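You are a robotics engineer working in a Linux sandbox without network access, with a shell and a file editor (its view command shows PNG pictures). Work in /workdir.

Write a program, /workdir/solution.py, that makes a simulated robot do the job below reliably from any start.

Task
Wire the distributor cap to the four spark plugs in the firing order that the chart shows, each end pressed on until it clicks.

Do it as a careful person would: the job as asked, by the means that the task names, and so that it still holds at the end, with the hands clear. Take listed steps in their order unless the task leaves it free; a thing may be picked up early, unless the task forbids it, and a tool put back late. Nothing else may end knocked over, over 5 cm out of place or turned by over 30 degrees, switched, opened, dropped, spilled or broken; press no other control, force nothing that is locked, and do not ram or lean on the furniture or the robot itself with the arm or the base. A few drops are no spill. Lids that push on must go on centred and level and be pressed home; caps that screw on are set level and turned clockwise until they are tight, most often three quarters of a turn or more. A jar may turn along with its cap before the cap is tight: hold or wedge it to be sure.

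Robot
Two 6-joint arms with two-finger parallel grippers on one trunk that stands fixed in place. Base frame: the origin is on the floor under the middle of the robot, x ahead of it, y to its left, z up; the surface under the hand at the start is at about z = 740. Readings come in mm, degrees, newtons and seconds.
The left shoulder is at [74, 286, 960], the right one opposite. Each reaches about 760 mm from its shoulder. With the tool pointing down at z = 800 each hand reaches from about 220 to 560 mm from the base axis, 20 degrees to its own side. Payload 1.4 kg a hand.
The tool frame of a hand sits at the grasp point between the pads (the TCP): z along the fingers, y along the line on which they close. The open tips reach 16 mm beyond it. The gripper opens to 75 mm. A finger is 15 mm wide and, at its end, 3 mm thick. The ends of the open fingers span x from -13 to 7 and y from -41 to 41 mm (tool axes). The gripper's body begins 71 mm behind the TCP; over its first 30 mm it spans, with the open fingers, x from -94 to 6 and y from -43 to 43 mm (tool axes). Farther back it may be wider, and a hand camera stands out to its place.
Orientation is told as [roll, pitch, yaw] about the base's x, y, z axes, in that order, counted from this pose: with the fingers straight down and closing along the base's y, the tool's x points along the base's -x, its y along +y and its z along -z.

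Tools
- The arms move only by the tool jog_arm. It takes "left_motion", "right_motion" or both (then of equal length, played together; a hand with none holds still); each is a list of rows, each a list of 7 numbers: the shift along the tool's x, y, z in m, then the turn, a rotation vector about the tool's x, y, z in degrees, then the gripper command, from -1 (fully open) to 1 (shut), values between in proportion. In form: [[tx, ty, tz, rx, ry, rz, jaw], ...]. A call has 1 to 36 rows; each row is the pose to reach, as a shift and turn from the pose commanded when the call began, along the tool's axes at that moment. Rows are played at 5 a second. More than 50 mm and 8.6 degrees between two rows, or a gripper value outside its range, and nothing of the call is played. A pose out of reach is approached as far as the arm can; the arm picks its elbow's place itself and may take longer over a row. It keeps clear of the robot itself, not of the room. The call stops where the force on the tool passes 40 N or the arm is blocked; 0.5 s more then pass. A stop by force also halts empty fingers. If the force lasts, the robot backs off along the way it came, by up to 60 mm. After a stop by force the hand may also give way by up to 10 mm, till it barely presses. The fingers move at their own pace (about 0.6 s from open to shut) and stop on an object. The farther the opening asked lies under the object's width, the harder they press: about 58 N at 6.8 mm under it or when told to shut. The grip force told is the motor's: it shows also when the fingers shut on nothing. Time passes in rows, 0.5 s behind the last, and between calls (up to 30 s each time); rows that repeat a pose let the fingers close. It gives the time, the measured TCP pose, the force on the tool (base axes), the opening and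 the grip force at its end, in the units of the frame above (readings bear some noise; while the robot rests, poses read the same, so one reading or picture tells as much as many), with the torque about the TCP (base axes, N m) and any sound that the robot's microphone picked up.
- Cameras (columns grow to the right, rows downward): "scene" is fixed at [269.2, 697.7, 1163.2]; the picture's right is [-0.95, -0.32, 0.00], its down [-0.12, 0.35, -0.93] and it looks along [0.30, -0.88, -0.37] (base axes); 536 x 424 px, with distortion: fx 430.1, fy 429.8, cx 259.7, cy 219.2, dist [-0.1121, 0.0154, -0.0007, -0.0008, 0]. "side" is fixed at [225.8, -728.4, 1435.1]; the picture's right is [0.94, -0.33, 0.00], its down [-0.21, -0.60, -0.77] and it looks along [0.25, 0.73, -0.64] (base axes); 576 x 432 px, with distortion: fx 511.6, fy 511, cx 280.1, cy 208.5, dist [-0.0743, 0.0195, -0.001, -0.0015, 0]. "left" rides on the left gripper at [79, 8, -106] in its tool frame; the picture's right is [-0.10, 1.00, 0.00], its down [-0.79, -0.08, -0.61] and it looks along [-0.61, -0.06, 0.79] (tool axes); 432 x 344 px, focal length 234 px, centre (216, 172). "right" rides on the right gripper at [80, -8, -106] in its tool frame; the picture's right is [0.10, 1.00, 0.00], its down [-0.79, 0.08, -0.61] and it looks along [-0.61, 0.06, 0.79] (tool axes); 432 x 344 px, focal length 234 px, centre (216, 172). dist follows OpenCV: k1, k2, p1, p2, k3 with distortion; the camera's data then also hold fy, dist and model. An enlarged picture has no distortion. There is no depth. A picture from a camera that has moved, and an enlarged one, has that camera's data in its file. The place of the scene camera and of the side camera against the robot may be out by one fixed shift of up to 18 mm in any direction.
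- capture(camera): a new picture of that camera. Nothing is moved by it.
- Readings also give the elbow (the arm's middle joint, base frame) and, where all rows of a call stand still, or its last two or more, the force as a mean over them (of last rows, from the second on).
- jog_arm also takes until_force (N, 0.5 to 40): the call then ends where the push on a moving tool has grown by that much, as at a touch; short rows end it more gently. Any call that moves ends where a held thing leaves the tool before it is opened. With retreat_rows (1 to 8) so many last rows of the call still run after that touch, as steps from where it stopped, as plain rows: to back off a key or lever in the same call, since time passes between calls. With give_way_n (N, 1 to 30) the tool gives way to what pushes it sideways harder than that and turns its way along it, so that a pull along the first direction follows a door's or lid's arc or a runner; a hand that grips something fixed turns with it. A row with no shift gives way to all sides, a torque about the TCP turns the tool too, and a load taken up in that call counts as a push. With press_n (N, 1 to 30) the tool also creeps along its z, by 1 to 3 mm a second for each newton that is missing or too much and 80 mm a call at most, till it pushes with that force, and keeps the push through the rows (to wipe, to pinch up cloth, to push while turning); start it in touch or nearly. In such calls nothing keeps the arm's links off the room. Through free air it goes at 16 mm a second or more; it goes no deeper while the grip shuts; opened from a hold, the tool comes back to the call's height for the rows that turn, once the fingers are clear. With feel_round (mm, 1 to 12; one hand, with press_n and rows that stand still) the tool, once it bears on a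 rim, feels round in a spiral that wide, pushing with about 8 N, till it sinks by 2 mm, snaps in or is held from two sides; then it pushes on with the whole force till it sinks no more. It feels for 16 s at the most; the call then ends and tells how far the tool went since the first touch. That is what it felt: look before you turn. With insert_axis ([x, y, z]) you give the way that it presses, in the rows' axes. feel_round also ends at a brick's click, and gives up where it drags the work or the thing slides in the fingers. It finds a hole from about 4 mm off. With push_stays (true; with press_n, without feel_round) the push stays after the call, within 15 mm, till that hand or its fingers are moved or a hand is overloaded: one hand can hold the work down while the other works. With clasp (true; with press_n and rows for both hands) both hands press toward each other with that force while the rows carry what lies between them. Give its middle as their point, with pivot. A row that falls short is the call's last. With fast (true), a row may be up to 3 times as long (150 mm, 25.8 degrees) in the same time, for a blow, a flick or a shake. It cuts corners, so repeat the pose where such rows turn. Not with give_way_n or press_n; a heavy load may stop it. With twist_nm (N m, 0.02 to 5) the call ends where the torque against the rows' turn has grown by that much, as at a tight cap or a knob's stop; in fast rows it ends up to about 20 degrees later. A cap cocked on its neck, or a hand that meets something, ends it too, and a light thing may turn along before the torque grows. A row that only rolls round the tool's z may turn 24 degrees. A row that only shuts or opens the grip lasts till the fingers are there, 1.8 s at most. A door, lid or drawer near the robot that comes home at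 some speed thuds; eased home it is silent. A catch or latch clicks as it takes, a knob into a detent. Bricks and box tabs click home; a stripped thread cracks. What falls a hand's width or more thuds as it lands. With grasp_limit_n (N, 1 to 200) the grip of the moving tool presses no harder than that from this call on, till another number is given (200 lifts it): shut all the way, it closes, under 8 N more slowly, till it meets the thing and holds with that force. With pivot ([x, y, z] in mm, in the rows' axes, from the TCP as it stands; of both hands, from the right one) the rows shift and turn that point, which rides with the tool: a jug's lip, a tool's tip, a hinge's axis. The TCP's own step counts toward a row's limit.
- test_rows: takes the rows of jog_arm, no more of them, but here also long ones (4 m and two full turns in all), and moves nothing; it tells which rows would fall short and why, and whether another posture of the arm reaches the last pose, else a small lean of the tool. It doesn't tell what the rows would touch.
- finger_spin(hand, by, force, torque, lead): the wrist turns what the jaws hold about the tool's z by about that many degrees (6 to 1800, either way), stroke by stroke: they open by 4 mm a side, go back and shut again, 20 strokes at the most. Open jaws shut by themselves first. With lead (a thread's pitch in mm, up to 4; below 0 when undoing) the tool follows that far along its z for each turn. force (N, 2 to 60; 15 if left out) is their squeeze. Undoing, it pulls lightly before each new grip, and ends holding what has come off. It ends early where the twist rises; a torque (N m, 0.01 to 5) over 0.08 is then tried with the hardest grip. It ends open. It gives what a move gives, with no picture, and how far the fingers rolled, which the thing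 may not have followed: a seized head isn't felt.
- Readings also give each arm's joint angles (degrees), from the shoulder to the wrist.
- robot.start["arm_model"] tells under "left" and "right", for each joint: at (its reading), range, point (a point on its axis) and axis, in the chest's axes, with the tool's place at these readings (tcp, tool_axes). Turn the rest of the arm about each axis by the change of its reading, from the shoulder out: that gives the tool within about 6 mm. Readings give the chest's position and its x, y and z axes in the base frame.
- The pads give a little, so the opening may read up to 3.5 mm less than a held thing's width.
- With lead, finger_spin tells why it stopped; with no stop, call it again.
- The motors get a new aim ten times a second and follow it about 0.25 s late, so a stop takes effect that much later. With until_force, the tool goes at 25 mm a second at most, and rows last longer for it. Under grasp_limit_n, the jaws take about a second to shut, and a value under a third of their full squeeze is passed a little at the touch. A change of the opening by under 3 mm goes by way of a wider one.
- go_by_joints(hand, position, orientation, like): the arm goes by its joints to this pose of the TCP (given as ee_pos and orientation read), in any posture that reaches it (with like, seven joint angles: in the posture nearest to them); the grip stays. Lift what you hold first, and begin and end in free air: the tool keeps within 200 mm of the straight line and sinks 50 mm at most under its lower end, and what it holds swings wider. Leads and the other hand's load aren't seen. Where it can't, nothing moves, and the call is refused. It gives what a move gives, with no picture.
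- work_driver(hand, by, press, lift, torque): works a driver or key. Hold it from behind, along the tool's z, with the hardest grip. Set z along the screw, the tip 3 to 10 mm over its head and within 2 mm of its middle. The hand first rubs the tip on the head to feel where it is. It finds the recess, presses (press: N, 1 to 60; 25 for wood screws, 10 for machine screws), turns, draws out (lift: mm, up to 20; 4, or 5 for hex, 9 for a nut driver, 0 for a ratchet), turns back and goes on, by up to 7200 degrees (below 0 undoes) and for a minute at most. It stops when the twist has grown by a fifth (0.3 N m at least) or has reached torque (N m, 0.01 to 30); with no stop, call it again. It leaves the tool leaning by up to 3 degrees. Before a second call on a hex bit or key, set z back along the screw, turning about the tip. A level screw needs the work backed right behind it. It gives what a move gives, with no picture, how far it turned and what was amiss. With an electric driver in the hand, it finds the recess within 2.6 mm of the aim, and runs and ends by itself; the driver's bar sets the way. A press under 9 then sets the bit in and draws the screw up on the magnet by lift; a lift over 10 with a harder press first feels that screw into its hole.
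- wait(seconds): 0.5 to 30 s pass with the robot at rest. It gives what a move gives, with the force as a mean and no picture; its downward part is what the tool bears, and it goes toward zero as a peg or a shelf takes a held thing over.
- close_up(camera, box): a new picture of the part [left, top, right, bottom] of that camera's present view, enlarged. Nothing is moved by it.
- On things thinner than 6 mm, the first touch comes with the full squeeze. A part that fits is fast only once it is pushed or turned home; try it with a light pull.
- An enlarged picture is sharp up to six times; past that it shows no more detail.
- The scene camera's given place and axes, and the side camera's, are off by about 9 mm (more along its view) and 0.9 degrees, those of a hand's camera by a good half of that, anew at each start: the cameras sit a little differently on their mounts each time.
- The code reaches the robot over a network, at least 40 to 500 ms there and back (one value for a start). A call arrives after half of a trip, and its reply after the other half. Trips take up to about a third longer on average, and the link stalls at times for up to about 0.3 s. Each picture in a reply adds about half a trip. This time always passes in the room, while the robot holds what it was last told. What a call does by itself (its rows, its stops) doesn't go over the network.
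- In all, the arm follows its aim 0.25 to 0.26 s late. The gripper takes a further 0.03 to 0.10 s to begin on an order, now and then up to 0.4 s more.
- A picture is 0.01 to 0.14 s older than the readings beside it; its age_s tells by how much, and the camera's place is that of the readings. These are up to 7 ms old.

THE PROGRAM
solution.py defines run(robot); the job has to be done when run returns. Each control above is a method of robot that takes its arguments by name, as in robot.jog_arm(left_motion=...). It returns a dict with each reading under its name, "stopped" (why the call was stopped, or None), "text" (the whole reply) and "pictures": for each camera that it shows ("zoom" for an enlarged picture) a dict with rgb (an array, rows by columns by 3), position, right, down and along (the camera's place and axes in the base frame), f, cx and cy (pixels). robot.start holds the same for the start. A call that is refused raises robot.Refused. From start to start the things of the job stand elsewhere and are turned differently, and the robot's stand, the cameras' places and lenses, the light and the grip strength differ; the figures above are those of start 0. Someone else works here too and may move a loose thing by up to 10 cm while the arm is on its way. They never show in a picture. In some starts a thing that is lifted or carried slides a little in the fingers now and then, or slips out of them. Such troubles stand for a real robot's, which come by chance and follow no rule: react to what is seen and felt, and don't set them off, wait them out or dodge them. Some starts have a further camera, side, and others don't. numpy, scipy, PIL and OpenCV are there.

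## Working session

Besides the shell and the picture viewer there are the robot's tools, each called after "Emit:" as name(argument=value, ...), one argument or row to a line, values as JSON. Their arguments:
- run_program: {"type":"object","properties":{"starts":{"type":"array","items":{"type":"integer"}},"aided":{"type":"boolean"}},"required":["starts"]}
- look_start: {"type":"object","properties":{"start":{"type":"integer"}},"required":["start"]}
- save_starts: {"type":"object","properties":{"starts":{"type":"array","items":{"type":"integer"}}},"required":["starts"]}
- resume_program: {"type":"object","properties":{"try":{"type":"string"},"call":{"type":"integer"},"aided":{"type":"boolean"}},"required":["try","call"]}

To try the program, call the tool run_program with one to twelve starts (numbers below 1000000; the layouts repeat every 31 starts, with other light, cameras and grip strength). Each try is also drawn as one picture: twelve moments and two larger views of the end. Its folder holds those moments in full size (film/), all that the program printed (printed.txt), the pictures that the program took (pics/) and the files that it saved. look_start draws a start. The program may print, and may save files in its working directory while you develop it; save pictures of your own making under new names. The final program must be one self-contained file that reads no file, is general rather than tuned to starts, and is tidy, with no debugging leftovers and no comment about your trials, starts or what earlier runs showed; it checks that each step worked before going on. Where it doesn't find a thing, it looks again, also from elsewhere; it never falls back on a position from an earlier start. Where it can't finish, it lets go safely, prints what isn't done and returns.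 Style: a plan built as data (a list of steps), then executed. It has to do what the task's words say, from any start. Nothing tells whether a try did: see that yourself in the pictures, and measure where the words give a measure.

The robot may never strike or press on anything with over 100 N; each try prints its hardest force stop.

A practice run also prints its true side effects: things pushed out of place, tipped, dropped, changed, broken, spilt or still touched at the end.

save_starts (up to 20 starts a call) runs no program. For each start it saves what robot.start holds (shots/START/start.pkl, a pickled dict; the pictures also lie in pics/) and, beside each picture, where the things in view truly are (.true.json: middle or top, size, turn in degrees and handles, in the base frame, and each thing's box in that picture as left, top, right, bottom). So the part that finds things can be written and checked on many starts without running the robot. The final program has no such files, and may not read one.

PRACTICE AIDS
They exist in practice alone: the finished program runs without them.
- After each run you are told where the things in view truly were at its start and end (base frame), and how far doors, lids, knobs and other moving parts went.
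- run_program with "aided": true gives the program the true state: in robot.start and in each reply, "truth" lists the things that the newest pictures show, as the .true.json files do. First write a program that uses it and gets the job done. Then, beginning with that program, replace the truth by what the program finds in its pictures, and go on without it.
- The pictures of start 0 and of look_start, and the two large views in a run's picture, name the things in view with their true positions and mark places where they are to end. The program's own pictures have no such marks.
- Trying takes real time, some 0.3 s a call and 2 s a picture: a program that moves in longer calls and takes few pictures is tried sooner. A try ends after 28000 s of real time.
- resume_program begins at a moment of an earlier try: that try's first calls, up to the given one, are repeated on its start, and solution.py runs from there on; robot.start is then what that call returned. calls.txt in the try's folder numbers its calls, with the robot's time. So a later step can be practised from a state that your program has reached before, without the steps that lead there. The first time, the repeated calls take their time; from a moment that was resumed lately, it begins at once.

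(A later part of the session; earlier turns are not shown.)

```bash
cd /workdir && cat dev/src/c_models.py dev/src/d_robot.py
```

```text
# ---------------------------------------------------------------- the things of the job

class Fingers:
    """The outline of the open fingers as their own hand's camera sees it."""

    colours = np.array(["grey"])
    line = np.array([[-43.5, 37.5, -43.6], [-26.0, 37.5, -16.3], [-11.4, 37.5, 5.6], [2.6, 37.5, 16.0],
                     [6.0, 40.2, 16.0], [9.0, 40.1, 5.0], [6.6, 44.1, -8.0], [9.4, 45.7, -22.0],
                     [8.5, 52.8, -36.0], [8.6, 58.5, -50.0]])

    def outline(self, view, pose, spacing=3):
        points, normals = [], []
        for side in (1, -1):
            line = self.line * [1, side, 1]
            pixels = view.project(place(pose, line))
            for a, b, u, v in zip(line, line[1:], pixels, pixels[1:]):
                count = max(1, int(length(v - u) / spacing))
                points.append(a + (np.arange(count)[:, None] + 0.5) / count * (b - a))
                normals.append(np.tile(side * unit(v - u) @ np.array([[0, -1], [1, 0]]), (count, 1)))
        points = np.concatenate(points)
        return points, np.concatenate(normals), np.repeat(self.colours, len(points))


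# A lead end's frame has its origin at the open tip and z toward the cable. Profiles are (z, radius).
MIDDLE = np.array([0, 0, 23.0])
PIN = ("brass", [(0, 2.4), (2, 3.75), (12.75, 3.75)])
CABLE = [("yellow", [(46, 3.5), (53, 3.5)]), ("-yellow", [(53, 3.5), (62, 3.5)])]
END_PARTS = {"black": [PIN, ("black", [(12.75, 8.35), (34.3, 8.35), (47, 4.85)]), *CABLE],
             "orange": [("orange", [(0, 8.8), (31.4, 8.8), (46, 4.75)]), *CABLE]}
# Between the fingers an end's flanks are hidden, and its top lies in their shadow.
HELD_PARTS = {
    "black": [PIN, ("black", [(12.75, 8.35), (13.5, 8.35)]), ("-black", [(13.5, 8.35), (34.3, 8.35), (39, 7.05)]),
              ("black", [(39, 7.05), (47, 4.85)]), *CABLE],
    "orange": [("orange", [(0, 8.8), (11, 8.8)]), ("-orange", [(11, 8.8), (31.4, 8.8), (36, 7.52)]),
               ("orange shade", [(36, 7.52), (46, 4.75)]), *CABLE]}
ENDS, HELD_ENDS = ({kind: Shape([(colour, (0, 0), profile) for colour, profile in parts[kind]]) for kind in KINDS}
                   for parts in (END_PARTS, HELD_PARTS))
# Places (sideways, along) that are on an end, beside it and on its cable.
PROBES = {
    "black": (np.r_[grid((-5, 0, 5), (17, 23, 30)), grid((0,), (37, 42))],
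              np.r_[grid((-13, 13), (17, 25, 33)), grid((-8, 8), (6,)), grid((-10, 10), (43,)), grid((0,), (53,))],
              grid((0,), (53, 60, 68))),
    "orange": (np.r_[grid((-5.5, 0, 5.5), (4, 12, 20, 28)), grid((0,), (35, 41))],
               np.r_[grid((-13, 13), (4, 14, 24)), grid((-5, 0, 5), (-7,)), grid((-10, 10), (42,)), grid((0,), (53,))],
               grid((0,), (53, 60, 68)))}

# The board's frame has its origin on the table under the cap, x away from the plugs and y to the left.
# As the chart shows, the towers follow the firing order clockwise from the white collar.
FIRING_ORDER = (1, 3, 4, 2)
TOWERS = dict(zip(FIRING_ORDER, [(-23.0, -23.0), (-23.0, 23.0), (23.0, 23.0), (23.0, -23.0)]))
PLUGS = {number: (-135.2, 130.0 - 52 * number) for number in FIRING_ORDER}
POSTS = {"black": TOWERS, "orange": PLUGS}
POST_TOP = {"black": 130.6, "orange": 80.0}
SEATED_DEPTH = {"black": 12.4, "orange": 20.5}
BOARD_PARTS = (
    [("red", (0, 0), [(74.7, 42.65), (82, 42.65), (85, 40.2), (104, 39.4), (107.5, 36.1), (108.1, 35)]),
     ("white", TOWERS[1], [(110.3, 9.28), (118.1, 9.28)]),
     ("-other", (0, 0), [(34, 13), (50, 13), (60, 40), (74.7, 40)]),
     ("-other", (0, 0), [(108, 7), (118, 7)]),
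     ("black", (81, -75), [(6, 25.3), (60.5, 25.3)])]
    + [("red", at, [(106.1, 8.15), (POST_TOP["black"], 7.2)]) for at in TOWERS.values()]
    + [part for at in PLUGS.values() for part in (
        ("-other", at, [(24.2, 9.5), (39.6, 9)]),
        ("white", at, [(39.6, 5.76), (70, 4.96), (71.8, 4.4)]),
        ("metal", at, [(71.8, 2.55), (POST_TOP["orange"], 2.55)]))])
BOARD_BOXES = [("blue", (-174.8, -124.6, 0), (115, 124.6, 6)), ("-other", (-170, -106, 6), (-120, 106, 24.2)),
               ("-other", (-26, -26, 6), (26, 26, 34)), ("white", (-170.9, -103.7, 24.2), (-150.1, 103.7, 24.3))]
# What the hands keep clear of: table, plate, rail, plugs, cap, coil and chart.
SOLIDS = [((-400, -500, -500), (500, 500, -10)), ((-175, -125, 0), (115, 125, 6)), ((-171, -106, 0), (-120, 106, 25)),
          ((-145, -88, 0), (-125, 88, 80)), ((-38, -38, 0), (38, 38, 125)), ((55, -101, 0), (107, -10, 140)),
          ((130, -170, 0), (400, 260, 280))]
# The higher bench at the right, from the board's origin but in the base's axes.
BENCH = ((-500, -900, 90), (500, -362, 148))
ARCH_HEIGHT = 265


def post_top(cylinder, kind):
    return np.r_[POSTS[kind][cylinder], POST_TOP[kind]]


def board_shape(wired):
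    """The board with the ends of these cylinders' leads on their posts."""
    return Shape(BOARD_PARTS + [
        ("-other", POSTS[kind][cylinder], [(z + POST_TOP[kind] - SEATED_DEPTH[kind], r) for z, r in profile])
        for cylinder in wired for kind in KINDS for _, profile in END_PARTS[kind]], BOARD_BOXES)


def board_score(view, poses):
    """How well a view shows the board's colours at each of several poses."""
    ring = np.array([[-186, -137, 0], [127, -137, 0], [127, 137, 0], [-186, 137, 0], [-186, -137, 0]])
    probes = [("blue", grid(range(-110, 110, 20), range(-110, 111, 20), (6,)), 1.0),
              ("blue", np.concatenate([np.linspace(a, b, 14) for a, b in zip(ring, ring[1:])]), -1.0),
              ("white", np.linspace((-158, -95, 23), (-158, 95, 23), 12), 0.4),
              ("red", grid((-22, 0, 22), (-22, 0, 22), (92, 102)), 0.5)]
    return sum(weight * view.read(cv2.GaussianBlur(likeness(view.rgb, colour), (0, 0), 1.5),
                                  view.project(place(poses[:, None], points))).mean(1)
               for colour, points, weight in probes)


def find_board(views):
    """The board's rough x, y and yaw on the table, and how well the views bear it out."""
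    best = np.array([500.0, -80, 0])
    for spans, gaps in (((200, 260, 32), (20, 20, 8)), ((20, 20, 8), (5, 5, 2))):
        trials = best + grid(*[range(-span, span + 1, gap) for span, gap in zip(spans, gaps)])
        poses = frame(turn(UP, trials[:, 2]), trials * [1, 1, 0] + TABLE * UP)
        scores = sum(board_score(view, poses) for view in views) / len(views)
        best = trials[scores.argmax()]
    return best, scores.max()


Found = namedtuple("Found", "end doubt support")


def end_pose(middle, axis, facing=None):
    """The frame of an end; its x axis comes as near to `facing` as it can, by default to straight down."""
    facing = 0.01 * X_AXIS - UP if facing is None else facing
    across = unit(np.cross(axis, facing))
    axis = np.broadcast_to(axis, across.shape)
    return frame(np.stack([np.cross(across, axis), across, axis], -1), middle - MIDDLE[2] * axis)


def spot(view, kind, depths, axes):
    """Rough poses of what looks like ends of one kind in a view. `depths(rays)` and `axes` are what is tried."""
    boot = likeness(view.rgb, kind)
    cable = np.maximum(likeness(view.rgb, "yellow"), ramp(view.glare, 0.2, 0.5) * (1 - boot))
    near_cable = cv2.distanceTransform((cable < 0.5).astype(np.uint8), cv2.DIST_L2, 3) < 0.2 * view.focal[0]
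    pixels = np.argwhere((cv2.erode(boot, np.ones((3, 3))) > 0.4) & near_cable)[:, ::-1]
    pixels = pixels[(pixels % int(1 + np.sqrt(len(pixels) / 2500)) == 0).all(1)]
    rays, cable = view.rays(pixels), cv2.dilate(cable, np.ones((3, 3)))
    middles = (view.pose[:3, 3] + rays[:, None] * depths(rays)[..., None]).reshape(-1, 3)
    at, scores = view.project(middles), []
    for axis in axes:
        across = unit(np.cross(axis, middles - view.pose[:3, 3]))
        spans = np.stack([view.project(middles + across) - at, view.project(middles + axis) - at], 1)
        on, beside, behind = (view.read(image, at[:, None] + (probes - MIDDLE[1:]) @ spans).mean(1)
                              for image, probes in zip((boot, boot, cable), PROBES[kind]))
        scores.append(on ** 2 * (1 - beside) ** 2 * (0.2 + 0.8 * behind))
    scores, choice, found = np.max(scores, 0), np.argmax(scores, 0), []
    while len(scores) and scores.max() > 0.4:
        best = scores.argmax()
        found.append(end_pose(middles[best], axes[choice[best]]))
        for spot_at in view.project(place(found[-1], grid((0,), (0,), (8, 23, 38)))):
            scores[length(at - spot_at) < 15 * view.focal[0] / length(middles[best] - view.pose[:3, 3])] = 0
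    return found


def spot_lying(view, kind):
    def depths(rays):
        return (TABLE + 9 - view.pose[2, 3]) / np.minimum(rays[:, 2:], -0.2)

    return spot(view, kind, depths, turn(UP, np.arange(0, 360, 10)) @ X_AXIS)


def spot_hanging(view, kind, near):
    depth = place(inverse(view.pose), near)[2] * np.array([0.68, 0.78, 0.89, 1, 1.12, 1.26, 1.42])
    axes = np.concatenate([turn(view.pose[:3, 2], np.arange(-50, 51, 10)) @ turn(view.pose[:3, 0], lean) @ UP
                           for lean in (-25, 0, 25)])
    return spot(view, kind, lambda rays: depth, axes)


def doubt_of(end, view, across, depth, tilt):
    """The covariance of an end's pose, in its own axes, with more doubt along the line of sight."""
    sight = np.r_[unit(place(inverse(end), view.pose[:3, 3]) - MIDDLE), 0, 0, 0]
    return scatter_of(across, across, across, tilt, tilt, 0.01) + depth ** 2 * np.outer(sight, sight)


def locate(shape, views, guess, doubt):
    """Fits an end near a guess; returns its pose, the doubt that is left and the share of its outline that was seen."""
    moved = stepping(guess, guess @ shift(MIDDLE))
    size = views[0].focal[0] / length(place(guess, MIDDLE) - views[0].pose[:3, 3])
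    blur = np.clip(size * np.sqrt(np.linalg.eigvalsh(doubt[:3, :3])[1]), 4, 16)
    step = search(shape, moved, views[:1], doubt, np.r_[np.geomspace(blur, 2, 7), 2])
    step, left, support = fit(shape, moved, views[:1], doubt, (4, 3, 2), step)
    if len(views) > 1:
        step, left, support = fit(shape, moved, views, doubt, (8, 6, 4, 3, 2, 2), step)
    return Found(moved(step), left, support)


def triangulate(eye, end, other_eye, other_end):
    """One pose from two fits of an end by different cameras, and by how much they disagree."""
    middle, other_middle = place(end, MIDDLE), place(other_end, MIDDLE)
    ray, other_ray = unit(middle - eye), unit(other_middle - other_eye)
    along = np.linalg.lstsq(np.c_[ray, -other_ray], other_middle - middle, rcond=None)[0]
    miss = length(middle + along[0] * ray - other_middle - along[1] * other_ray) + length(along) / 3
    normals = unit(np.cross([ray, other_ray], [end[:3, 2], other_end[:3, 2]]))
    axis = np.linalg.solve(normals.T @ normals + 0.01 * np.eye(3), end[:3, 2] + other_end[:3, 2])
    return end_pose(middle + along[0] * ray, unit(axis)), miss


def room_beside(view, end):
    """How far to its left and right a finger can come down beside a lying end."""
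    taken = np.max([likeness(view.rgb, colour) for colour in ("black", "orange", "yellow")], 0)
    offsets, found = np.arange(12, 46), []
    for side in (1, -1):
        probes = place(end, grid((2,), side * offsets, range(10, 40, 5)))
        blocked = view.read(taken, view.project(probes)).reshape(len(offsets), -1).mean(1) > 0.3
        found.append(np.clip((9 + np.r_[offsets[blocked], 60][0]) / 2 - 2, 10.5, 25))
    return found
# ---------------------------------------------------------------- the robot

JOINTS = [0, 1, 3, 4, 5, 6]
STIFFNESS = np.array([80, 80, 80, 11, 10, 10.0])    # N m per radian
OPENING = 75.0
MOST_ROWS, LONGEST_STRIDE = 36, 41
NO_FORCE = np.zeros(3)


def strides_of(poses):
    """The sizes of the steps between poses, a degree counting as 5 mm."""
    return np.array([max(length(step[:3]), 5 * length(step[3:])) for step in map(step_of, inverse(poses[:-1]) @ poses[1:])])


def between(start, goal, shares):
    """Poses on the straight way from one pose to another."""
    step, shares = step_of(inverse(start) @ goal), np.asarray(shares)
    return start @ frame(turn(step[3:], shares), shares[..., None] * step[:3])


class Chain:
    """The joints of one arm: a swivel, three parallel hinges and a wrist of two joints."""

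    def __init__(self, model, chest):
        self.home = np.array(model["at"])[JOINTS]
        self.limits = np.array(model["range"])[JOINTS]
        self.points = np.array(model["point"])[JOINTS] + chest
        self.axes = unit(np.array(model["axis"])[JOINTS])
        self.tool = frame(squared_up(model["tool_axes"]), np.add(model["tcp"], chest))
        self.wrist = self.points[5] + self.axes[5] * dot(self.axes[5], self.points[4] - self.points[5])
        self.crook = angle_about(self.axes[2], *np.diff(self.points[1:4], axis=0))
        self.limits[2, 0] = self.home[2] - self.crook + 15

    def joint(self, k, change):
        rotation = turn(self.axes[k], change)
        return frame(rotation, self.points[k] - rotation @ self.points[k])

    def forward(self, angles):
        """The tool's pose, and a point and the direction of each joint's axis."""
        pose, points, axes = np.eye(4), [], []
        for k in range(6):
            pose = pose @ self.joint(k, angles[..., k] - self.home[k])
            points.append(place(pose, self.points[k]))
            axes.append(rotate(pose, self.axes[k]))
        return pose @ self.tool, np.stack(points, -2), np.stack(axes, -2)

    def solve(self, goal):
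        """The joint angles that reach `goal`, limits aside; the arm is stretched where it is too far."""
        (base, shoulder, elbow, hinge), (swivel, across, _, _, tilt, roll) = self.points[:4], self.axes
        motion = goal @ inverse(self.tool)
        first = angle_about(swivel, self.wrist - base, place(motion, self.wrist) - base)
        motion = self.joint(0, -first) @ motion
        new_roll = rotate(motion, roll)
        new_tilt = unit(np.cross(across, new_roll)) * np.sign(tilt @ np.cross(across, roll))
        total = angle_about(across, tilt, new_tilt)
        fifth = angle_about(new_tilt, across, new_roll) - angle_about(tilt, across, roll)
        reach = place(motion, self.wrist) + turn(across, total) @ (hinge - self.wrist) - shoulder
        upper, lower = elbow - shoulder, hinge - elbow
        cosine = (dot(reach, reach) - upper @ upper - lower @ lower) / (2 * length(upper) * length(lower))
        third = np.degrees(np.arccos(np.clip(cosine, -1, 1))) - self.crook
        second = angle_about(across, upper + turn(across, third) @ lower, reach)
        sixth = angle_about(new_roll, new_tilt, rotate(motion, tilt))
        return (self.home + np.stack([first, second, third, total - second - third, fifth, sixth], -1) + 180) % 360 - 180

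    def loads(self, angles):
        """The torque of the arm's weight on each joint, in N m."""
        tool, points, axes = self.forward(angles)
        elbow, hinge, wrist = (points[..., k, :] for k in (2, 3, 4))
        masses = [(elbow, 1.2, 2), ((elbow + hinge) / 2, 0.5, 3), (hinge, 0.4, 3), (wrist, 0.4, 4),
                  (place(tool, (-40, 0, -110)), 0.9, 6)]
        return sum(0.00981 * mass * dot(axes, np.cross(UP, centre[..., None, :] - points)) * (np.arange(6) < carriers)
                   for centre, mass, carriers in masses)

    def give(self, angles, force):
        """By how much the joints must be aimed past `angles` for the tool to push with `force`."""
        tool, points, axes = self.forward(angles)
        levers = np.cross(axes, tool[..., None, :3, 3] - points) / 1000
        return np.degrees(dot(levers, force[..., None, :]) / STIFFNESS)


class Rig:
    """Moves the arms and takes pictures, and learns from those how the arms differ from their readings.

    `state` holds the board's x, y, z and yaw, then for each arm the errors of its joints' readings,
    the joints' give under load and the step from the told to the true place of its camera.
    """

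    ARM_DOUBT = [2.6] * 6 + [0.01, 0.2, 0.2, 0.5, 0.5, 0.5] + [4.5, 3, 5, 0.6, 0.6, 0.6]
    PLAY = scatter_of(1.3, 1.3, 1.3, 0.4, 0.4, 0.4)

    def __init__(self, robot):
        self.robot, self.reading = robot, robot.start
        chest, pictures = np.array(robot.start["chest position"]), robot.start["pictures"]
        self.chains = {h: Chain(robot.start["arm_model"][h], chest) for h in HANDS}
        self.mounts = {h: inverse(self.told(h)) @ View(pictures[h]).pose for h in HANDS}
        self.balances = {h: white_balance(pictures[h]["rgb"]) for h in HANDS}
        self.openings = dict.fromkeys(HANDS, OPENING)
        self.aims = {}
        self.own = {"left": slice(4, 22), "right": slice(22, 40)}
        self.state = self.doubt = None

    def forget(self, x, y, yaw):
        """Begins anew from a rough place of the board."""
        self.state = np.r_[x, y, TABLE, yaw, np.zeros(36)]
        self.doubt = scatter_of(15, 15, 1.5, 2, *self.ARM_DOUBT * 2)
        for hand in HANDS:
            self.state[self.own[hand]][9:12] = 0.4

    def call(self, name, **arguments):
        try:
            reply = getattr(self.robot, name)(**arguments)
        except self.robot.Refused as refusal:
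            raise Trouble(f"{name} was refused: {refusal}")
        if "left_ee_pos" in reply:
            self.reading = reply
        return reply

    def told(self, hand):
        roll, pitch, yaw = self.reading[hand + "_orientation"]
        return tool_pose(self.reading[hand + "_ee_pos"], pitch, yaw, roll)

    def width(self, hand):
        return self.reading[hand + "_width"]

    def board(self, state=None):
        x, y, z, yaw = (self.state if state is None else state)[:4]
        return frame(turn(UP, yaw), (x, y, z))

    def mount(self, hand, state=None):
        return self.mounts[hand] @ nudge((self.state if state is None else state)[self.own[hand]][12:])

    def bend(self, hand, angles, state=None):
        """By how much the true joint angles exceed those read."""
        own = (self.state if state is None else state)[self.own[hand]]
        return own[:6] + own[6:12] * self.chains[hand].loads(angles)

    def angles(self, hand, state=None):
        """The true joint angles, as far as known."""
        read = self.chains[hand].solve(self.told(hand))
        return read + self.bend(hand, read, state)

    def tool(self, hand, state=None):
        return self.chains[hand].forward(self.angles(hand, state))[0]

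    def aim(self, hand, angles, force=NO_FORCE):
        """The joint angles to command so that the arm takes true `angles` and pushes with `force`."""
        return angles - self.bend(hand, angles - self.bend(hand, angles)) + self.chains[hand].give(angles, force)

    def play(self, paths, forces=NO_FORCE, touching=False):
        """Takes the tools through true poses, one a row, pushing with `forces`; returns what was heard.

        After a move that ends `touching` something, the next one starts from where this one aimed.
        """
        aims, commands = {}, {}
        for hand, path in paths.items():
            chain = self.chains[hand]
            aims[hand] = np.vstack([chain.solve(self.aims.pop(hand, self.told(hand))),
                                    np.clip(self.aim(hand, chain.solve(path), forces), *(chain.limits + (1, -1)).T)])
        strides = np.max([strides_of(self.chains[hand].forward(aim)[0]) for hand, aim in aims.items()], 0)
        counts = np.ceil(strides / LONGEST_STRIDE + 1e-6).astype(int)
        marks = np.concatenate([[0]] + [k + np.arange(1, count + 1) / count for k, count in enumerate(counts)])
        for hand, aim in aims.items():
            angles = np.array([np.interp(marks, np.arange(len(aim)), column) for column in aim.T]).T
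            commands[hand] = self.chains[hand].forward(angles)[0]
        heard = ""
        for first in range(0, len(marks) - 1, MOST_ROWS):
            part = {hand: poses[first:first + MOST_ROWS + 1] for hand, poses in commands.items()}
            reply = self.call("jog_arm", **{hand + "_motion": self.rows(hand, poses) for hand, poses in part.items()})
            heard += reply.get("heard", "")
            short = re.search(r"out of reach.*?\(row (\d+): (.*?); short by ([\d.]+) mm", reply["text"])
            if reply["stopped"] or short:
                break
        if not touching and (reply["stopped"] or short and first + int(short[1]) < len(marks) - 2):
            raise Trouble(reply["stopped"] or short[2])
        for hand, poses in part.items() if touching and not reply["stopped"] else ():
            self.aims[hand] = poses[-1]
            if short:
                before, asked = poses[int(short[1]) - 1:][:2]
                self.aims[hand] = between(asked, before, ramp(float(short[3]), 0, length((asked - before)[:3, 3]) + 0.1))
        return heard

    def rows(self, hand, poses):
        """The rows that lead from the first of some poses through the others."""
        steps = map(step_of, inverse(poses[0]) @ poses[1:])
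        return [[*(step[:3] / 1000).tolist(), *step[3:].tolist(), 1 - 2 * self.openings[hand] / OPENING] for step in steps]

    def follow(self, ways, pace=36.0, touching=False):
        """Takes the tools along ways, at `pace` mm a row. `way(shares)` gives true poses for shares from 0 to 1."""
        shares = np.linspace(0, 1, 41)
        gone = np.r_[0, np.cumsum(np.max([strides_of(way(shares)) for way in ways.values()], 0) + 1e-6)]
        marks = np.interp(np.linspace(0, gone[-1], int(gone[-1] / pace) + 2)[1:], gone, shares)
        self.play({hand: way(np.r_[marks, 1]) for hand, way in ways.items()}, touching=touching)

    def move(self, goals, pace=30.0, within=None, touching=False):
        """Moves the tools straight to true poses; with `within`, corrects until they are that near."""
        for _ in range(3):
            self.follow({hand: partial(between, self.tool(hand), goal) for hand, goal in goals.items()}, pace, touching)
            if within is None or all(length((self.tool(h) - goal)[:3, 3]) < within for h, goal in goals.items()):
                break

    def set_jaws(self, openings):
        self.openings.update(openings)
        self.play({hand: np.array([self.tool(hand)] * 2) for hand in openings})

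    def view(self, hand, picture):
        return View(picture, self.tool(hand) @ self.mount(hand), self.balances[hand])

    def look(self, hand):
        return self.view(hand, self.call("capture", camera=hand)["pictures"][hand])

    def zoom(self, hand, point, times):
        """An enlarged view round a point."""
        whole = self.view(hand, self.robot.start["pictures"][hand])
        half = whole.size / (2 * times)
        centre = np.clip(whole.project(point), half, whole.size - half)
        box = np.r_[centre - half, centre + half].round().astype(int).tolist()
        return self.view(hand, self.call("close_up", camera=hand, box=box)["pictures"]["zoom"])

    def sight(self, hand, views, shape, pose_at, play, enough):
        """Finds a known shape in a hand's views and learns from it; returns its pose as that hand sees it."""
        def seen_at(state):
            return inverse(self.tool(hand, state) @ self.mount(hand, state)) @ pose_at(state)

        expected = seen_at(self.state)
        slopes = np.zeros((6, len(self.state)))
        for k in np.r_[:4, self.own[hand]]:
            slopes[:, k] = step_of(seen_at(self.state + 0.01 * np.eye(len(self.state))[k]) @ inverse(expected)) / 0.01
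        scatter = slopes @ self.doubt @ slopes.T + play
        moved = stepping(views[0].pose @ expected, views[0].pose)
        blur = np.clip(np.sqrt(np.diag(scatter)[3:].max()) * 5, 5, 20)
        step = search(shape, moved, views[:1], scatter, np.r_[np.geomspace(blur, 2, int(4 + blur / 3)), 2])
        step, left, support = fit(shape, moved, views[:1], scatter, (4, 3, 2), step)
        if len(views) > 1:
            step, left, support = fit(shape, moved, views, scatter, (6, 4, 3, 2, 2), step)
        if support < enough or step @ np.linalg.solve(scatter, step) > 40:
            return None
        gain = self.doubt @ slopes.T @ np.linalg.inv(scatter)
        self.state = self.state + gain @ step
        self.doubt = self.doubt - gain @ (scatter - left) @ gain.T
        for view in views:
            view.pose = self.tool(hand) @ self.mount(hand)
        return views[0].pose @ nudge(step) @ expected

    def sight_fingers(self, hand, view):
        play = scatter_of(0.3, 0.3, 0.3, 0.1, 0.1, 0.1)
        return self.sight(hand, [view], Fingers(), lambda state: self.tool(hand, state), play, 0.6)

    def sight_board(self, hand, views, wired=(), enough=0.25):
        return self.sight(hand, views, board_shape(wired), self.board, self.PLAY, enough)
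```

```bash
cd /workdir && cat dev/src/e_plan.py
```

```text
# ---------------------------------------------------------------- finding room to move

# In the tool's frame: the held end and the way to the lead's other leg.
# Then by how much the middle and the axis of the hanging end were seen to differ from what HANG tells.
Hold = namedtuple("Hold", "kind end beside miss", defaults=[np.zeros((2, 3))])
# For tilts of a held end: how far ahead and how far down the other end hangs, and its own tilt.
HANG = np.array([[0, 2, 25, 3], [18, 30, 35, 14], [38, 54, 65, 21], [64, 65, 115, 28], [91, 70, 167, 36]])
LONGEST_SPAN = 220
# The usual and the greatest slant at which an end is taken in the air.
AIR_SLANTS = {"black": (74, 80), "orange": (66, 69)}
# The robot's crossbeam and the arms' feet on it, in the base frame.
BODY = [((-400, -450, 795), (175, 450, 848)), ((-400, -450, 848), (120, 450, 1000))]
# Balls (x, y, z, radius) in the tool's frame that fill a finger, from its inner face, and the rest of a hand.
FINGER_BALLS = [(-3, 2, 8, 8), (-6, 2, -12, 12), (-13, 2, -34, 17), (-14, 2, -58, 20), (-46, 2, -58, 18)]
HAND_BALLS = [(x, side * y, z, r) for side in (1, -1) for x, y, z, r in ((-72, 22, -88, 23), (-16, 22, -88, 23), (-85, 34, -80, 12))]
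HAND_BALLS += [(-44, 0, -125, 38), (-44, 0, -166, 42), (40, 0, -112, 14)]
HOUSING = ((-94, -43, -200), (6, 43, -71))


def grip(slant, height=MIDDLE[2]):
    """The tool's pose in an end's frame: the fingers come along its x, `slant` degrees off its length."""
    return frame(turn(Y_AXIS, 180 - slant), height * UP)


def back(distance):
    return shift((0, 0, -distance))


def centred(end):
    """An end's pose in the tool's frame once the fingers have shut on it."""
    return end_pose(place(end, MIDDLE) * [1, 0, 1], unit(end[:3, 2] * [1, 0, 1]), UP)


def level(held):
    """The level frame at an end's middle whose x is the way that the end leans."""
    return frame(turn(UP, heading(held[..., :3, 2])), place(held, MIDDLE))


def hanging_end(tool, hold):
    """The middle and the axis of the free end of a lead that hangs from a tool."""
    held, beside = tool @ hold.end, rotate(tool, hold.beside)
    far, low, lean = (np.interp(angle_between(held[..., :3, 2], UP), HANG[:, 0], column)[..., None] for column in HANG.T[1:])
    middle = place(level(held), far * X_AXIS - low * UP + hold.miss[0]) + 41 * beside
    return middle, unit(rotate(level(held), turn(Y_AXIS, lean[..., 0]) @ UP + hold.miss[1]) + 0.1 * beside)


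def leg(middle, axis):
    """Points on the cable as it leaves an end and sags."""
    runs = np.arange(20.0, 141, 20)[:, None]
    middle, axis = middle[..., None, :], axis[..., None, :]
    return middle + (23 + runs) * axis - 0.003 * runs ** 2 * (UP - axis[..., 2:] * axis)


def grip_in_air(middle, axis, bearing, slant):
    return end_pose(middle, axis, turn(UP, bearing) @ X_AXIS) @ grip(slant, 22)


def minimise(cost, mean, spread, rounds=9, count=160):
    """Random search that narrows down on the lowest cost; `cost` takes many trials at once."""
    chance, best = np.random.default_rng(0), np.array(mean, float)
    for _ in range(rounds):
        trials = np.vstack([best, mean + spread * chance.standard_normal((count, len(best)))])
        costs = cost(trials)
        elite = trials[np.argsort(costs)[:count // 8]]
        best, mean, spread = elite[0], elite.mean(0), 0.3 * np.asarray(spread) + 0.7 * elite.std(0)
    return best


def distance_to(boxes, points):
    """Distance from points to the nearest of some boxes; below zero inside one."""
    boxes, points = np.array(boxes, float), points[..., None, :]
    out = np.maximum(boxes[:, 0] - points, points - boxes[:, 1])
    return (length(np.maximum(out, 0)) + np.minimum(out.max(-1), 0)).min(-1)


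class Mover:
    """Knows what the hands hold and what stands on the board, and finds ways and places that keep clear."""

    def __init__(self, rig):
        self.rig, self.holds, self.wired = rig, {}, []

    def balls(self, hand, angles, opening=None):
        """The tool's pose, and centres and radii of balls that fill the forearm, the hand and the end in it."""
        tool, joints, _ = self.rig.chains[hand].forward(angles)
        half = 9 if hand in self.holds else (opening or self.rig.openings[hand]) / 2
        own = [(x, side * (half + y), z, r) for side in (1, -1) for x, y, z, r in FINGER_BALLS]
        own += HAND_BALLS + [(79, 8 * SIDE[hand], -106, 18)]
        if hand in self.holds:
            own += [(*place(self.holds[hand].end, z * UP), 10) for z in (6, 50)]
        own = np.array(own)
        forearm = joints[..., 3:4, :] + np.linspace(0, 1, 4)[:, None] * (joints[..., 2:3, :] - joints[..., 3:4, :])
        return tool, np.concatenate([forearm, place(tool[..., None, :, :], own[:, :3])], -2), np.r_[[45] * 4, own[:, 3]]

    def distance(self, points, solids=SOLIDS):
        """Distance from points to the things on and by the table, the leads that are set included."""
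        board = self.rig.board()
        arches = [np.array([TOWERS[cylinder], PLUGS[cylinder]]) for cylinder in self.wired]
        boxes = solids + [((*arch.min(0) - 10, 0), (*arch.max(0) + 10, ARCH_HEIGHT)) for arch in arches]
        return np.minimum(distance_to(boxes, place(inverse(board), points)), distance_to([BENCH], points - board[:3, 3]))

    def body_gap(self, hand, aim):
        """How far a commanded posture keeps from the robot's own body."""
        _, centres, radii = self.balls(hand, aim)
        return (distance_to(BODY, centres) - radii)[..., 4:].min(-1)

    def freedom(self, hand, angles):
        """Degrees to the nearest joint limit, or mm to the robot's body if those are fewer."""
        aim, (low, high) = self.rig.aim(hand, angles), self.rig.chains[hand].limits.T
        return np.minimum(np.minimum(aim - low, high - aim).min(-1), self.body_gap(hand, aim))

    def posture(self, hand, tool):
        """The joint angles for a tool pose, and by how many mm they fall short of it."""
        chain = self.rig.chains[hand]
        angles = chain.solve(tool)
        return angles, length((chain.forward(angles)[0] - tool)[..., :3, 3])

    def leeway(self, hand, tool):
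        """The arm's freedom at a tool pose; below zero where the pose is out of reach."""
        angles, short = self.posture(hand, tool)
        return np.where(short > 0.5, -short, self.freedom(hand, angles))

    def first_in_reach(self, hand, tools, enough=2):
        """The first of some tool poses that leaves enough leeway, else the one that leaves most."""
        return tools[np.minimum(self.leeway(hand, np.array(tools)), enough).argmax()]

    def force_for(self, hand, tool, push):
        """A force that presses down with `push`, and ahead no more than is needed to aim clear of the robot's body."""
        forces = np.arange(13)[:, None] * (turn(UP, -20 * SIDE[hand]) @ X_AXIS) - push * UP
        gaps = self.body_gap(hand, self.rig.aim(hand, self.posture(hand, tool)[0][..., None, :], forces))
        return forces[np.where(gaps.max(-1) > 3, (gaps > 3).argmax(-1), -1)]

    def margins(self, postures, taking=False):
        """How well postures of the two arms keep clear, in several respects; from 1 on, all is well."""
        found, bodies = [], {hand: self.balls(hand, angles) for hand, angles in postures.items()}
        for hand, (tool, centres, radii) in bodies.items():
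            found += [self.freedom(hand, postures[hand]) / 10, (self.distance(centres) - radii).min(-1) / 25]
            if list(self.holds) == [hand]:
                held, (middle, axis) = tool @ self.holds[hand].end, hanging_end(tool, self.holds[hand])
                cable = np.concatenate([leg(place(held, MIDDLE), held[..., :3, 2]), leg(middle, axis)], -2)
                free_tool, free_centres, free_radii = bodies[OTHER[hand]]
                near = cable[..., :7, :] if taking else np.concatenate([cable, middle[..., None, :]], -2)
                found += [(self.distance(middle) - 28) / 25, (distance_to(BODY, middle) - 28) / 25,
                          distance_to([HOUSING], place(inverse(free_tool)[..., None, :, :], cable)).min(-1) / 35,
                          (length(near[..., None, :] - free_centres[..., None, :, :]) - free_radii).min((-1, -2)) / 35]
        (tool, centres, radii), (other_tool, other_centres, other_radii) = bodies.values()
        gaps = length(centres[..., None, :] - other_centres[..., None, :, :]) - radii[:, None] - other_radii
        found.append(gaps.min((-1, -2)) / 25)
        if len(self.holds) == 2:
            found.append(1 + (LONGEST_SPAN - length((tool - other_tool)[..., :3, 3])) / 20)
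        return np.stack(np.broadcast_arrays(*found), -1)

    def travel(self, goals, pace=36.0):
        """Takes tools to poses by their joints, swerving as far as is needed to keep clear."""
        starts = {hand: self.rig.angles(hand) for hand in HANDS}
        ends = {**starts, **{hand: self.posture(hand, goal)[0] for hand, goal in goals.items()}}
        wanted = np.minimum(np.minimum(self.margins(starts), self.margins(ends)), 1)

        def postures(swerves, shares):
            shares, by = shares[:, None], dict(zip(goals, np.split(swerves, len(goals), -1)))
            return {hand: starts[hand] + shares * (ends[hand] - starts[hand]) + 4 * shares * (1 - shares) * by[hand][..., None, :]
                    if hand in goals else starts[hand] for hand in HANDS}

        def cost(swerves):
            lack = np.maximum(wanted - self.margins(postures(swerves, np.linspace(0, 1, 12)[1:-1])), 0)
            return (lack ** 2).sum((-1, -2)) + (swerves ** 2).sum(-1) / 60 ** 2

        swerve = np.zeros(6 * len(goals))
        if cost(swerve) > 0.05:
            swerve = minimise(cost, swerve, 15, count=100)

        def way(hand, shares):
            return self.rig.chains[hand].forward(postures(swerve, shares)[hand])[0]

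        self.rig.follow({hand: partial(way, hand) for hand in goals}, pace)

    def meeting(self, holder, usual, near=None):
        """How to hold a lead so that the other hand can take its hanging end; also the two tools' poses for that.

        A meeting is the held end's x, y and z over the board, its tilt, the holder's bearing, and the taker's
        bearing and slant. It keeps as close as it can to `usual`, and closer still to `near`.
        """
        taker, hold = OTHER[holder], self.holds[holder]
        steepest = AIR_SLANTS[OTHER[hold.kind]][1]

        def poses(meetings):
            axes = turn(UP, meetings[..., 4]) @ turn(Y_AXIS, meetings[..., 3])
            tool = frame(axes, place(self.rig.board(), meetings[..., :3])) @ shift(-MIDDLE) @ inverse(hold.end)
            return tool, grip_in_air(*hanging_end(tool, hold), meetings[..., 5], meetings[..., 6])

        def cost(meetings):
            tool, taking = poses(meetings)
            held, held_short = self.posture(holder, tool)
            taken, taken_short = self.posture(taker, np.array([taking, taking @ back(50), taking @ back(110)]))
            lack = np.maximum(1.1 - self.margins({holder: held, taker: taken}, taking=True), 0)
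            habit = (((meetings - usual) / (150, 600, 250, 30, 300, 200, 15)) ** 2).sum(-1)
            stay = 0 if near is None else (((meetings - near) / (60, 60, 60, 12, 40, 100, 50)) ** 2).sum(-1)
            return (lack ** 2).sum((0, -1)) + held_short + taken_short.sum(0) + habit + stay + np.maximum(meetings[..., 6] - steepest, 0)

        spread = np.array([40, 70, 35, 10, 25, 25, 3.0])
        best = minimise(cost, usual, spread, 12) if near is None else minimise(cost, near, spread / 3)
        return (best, *poses(best))
```

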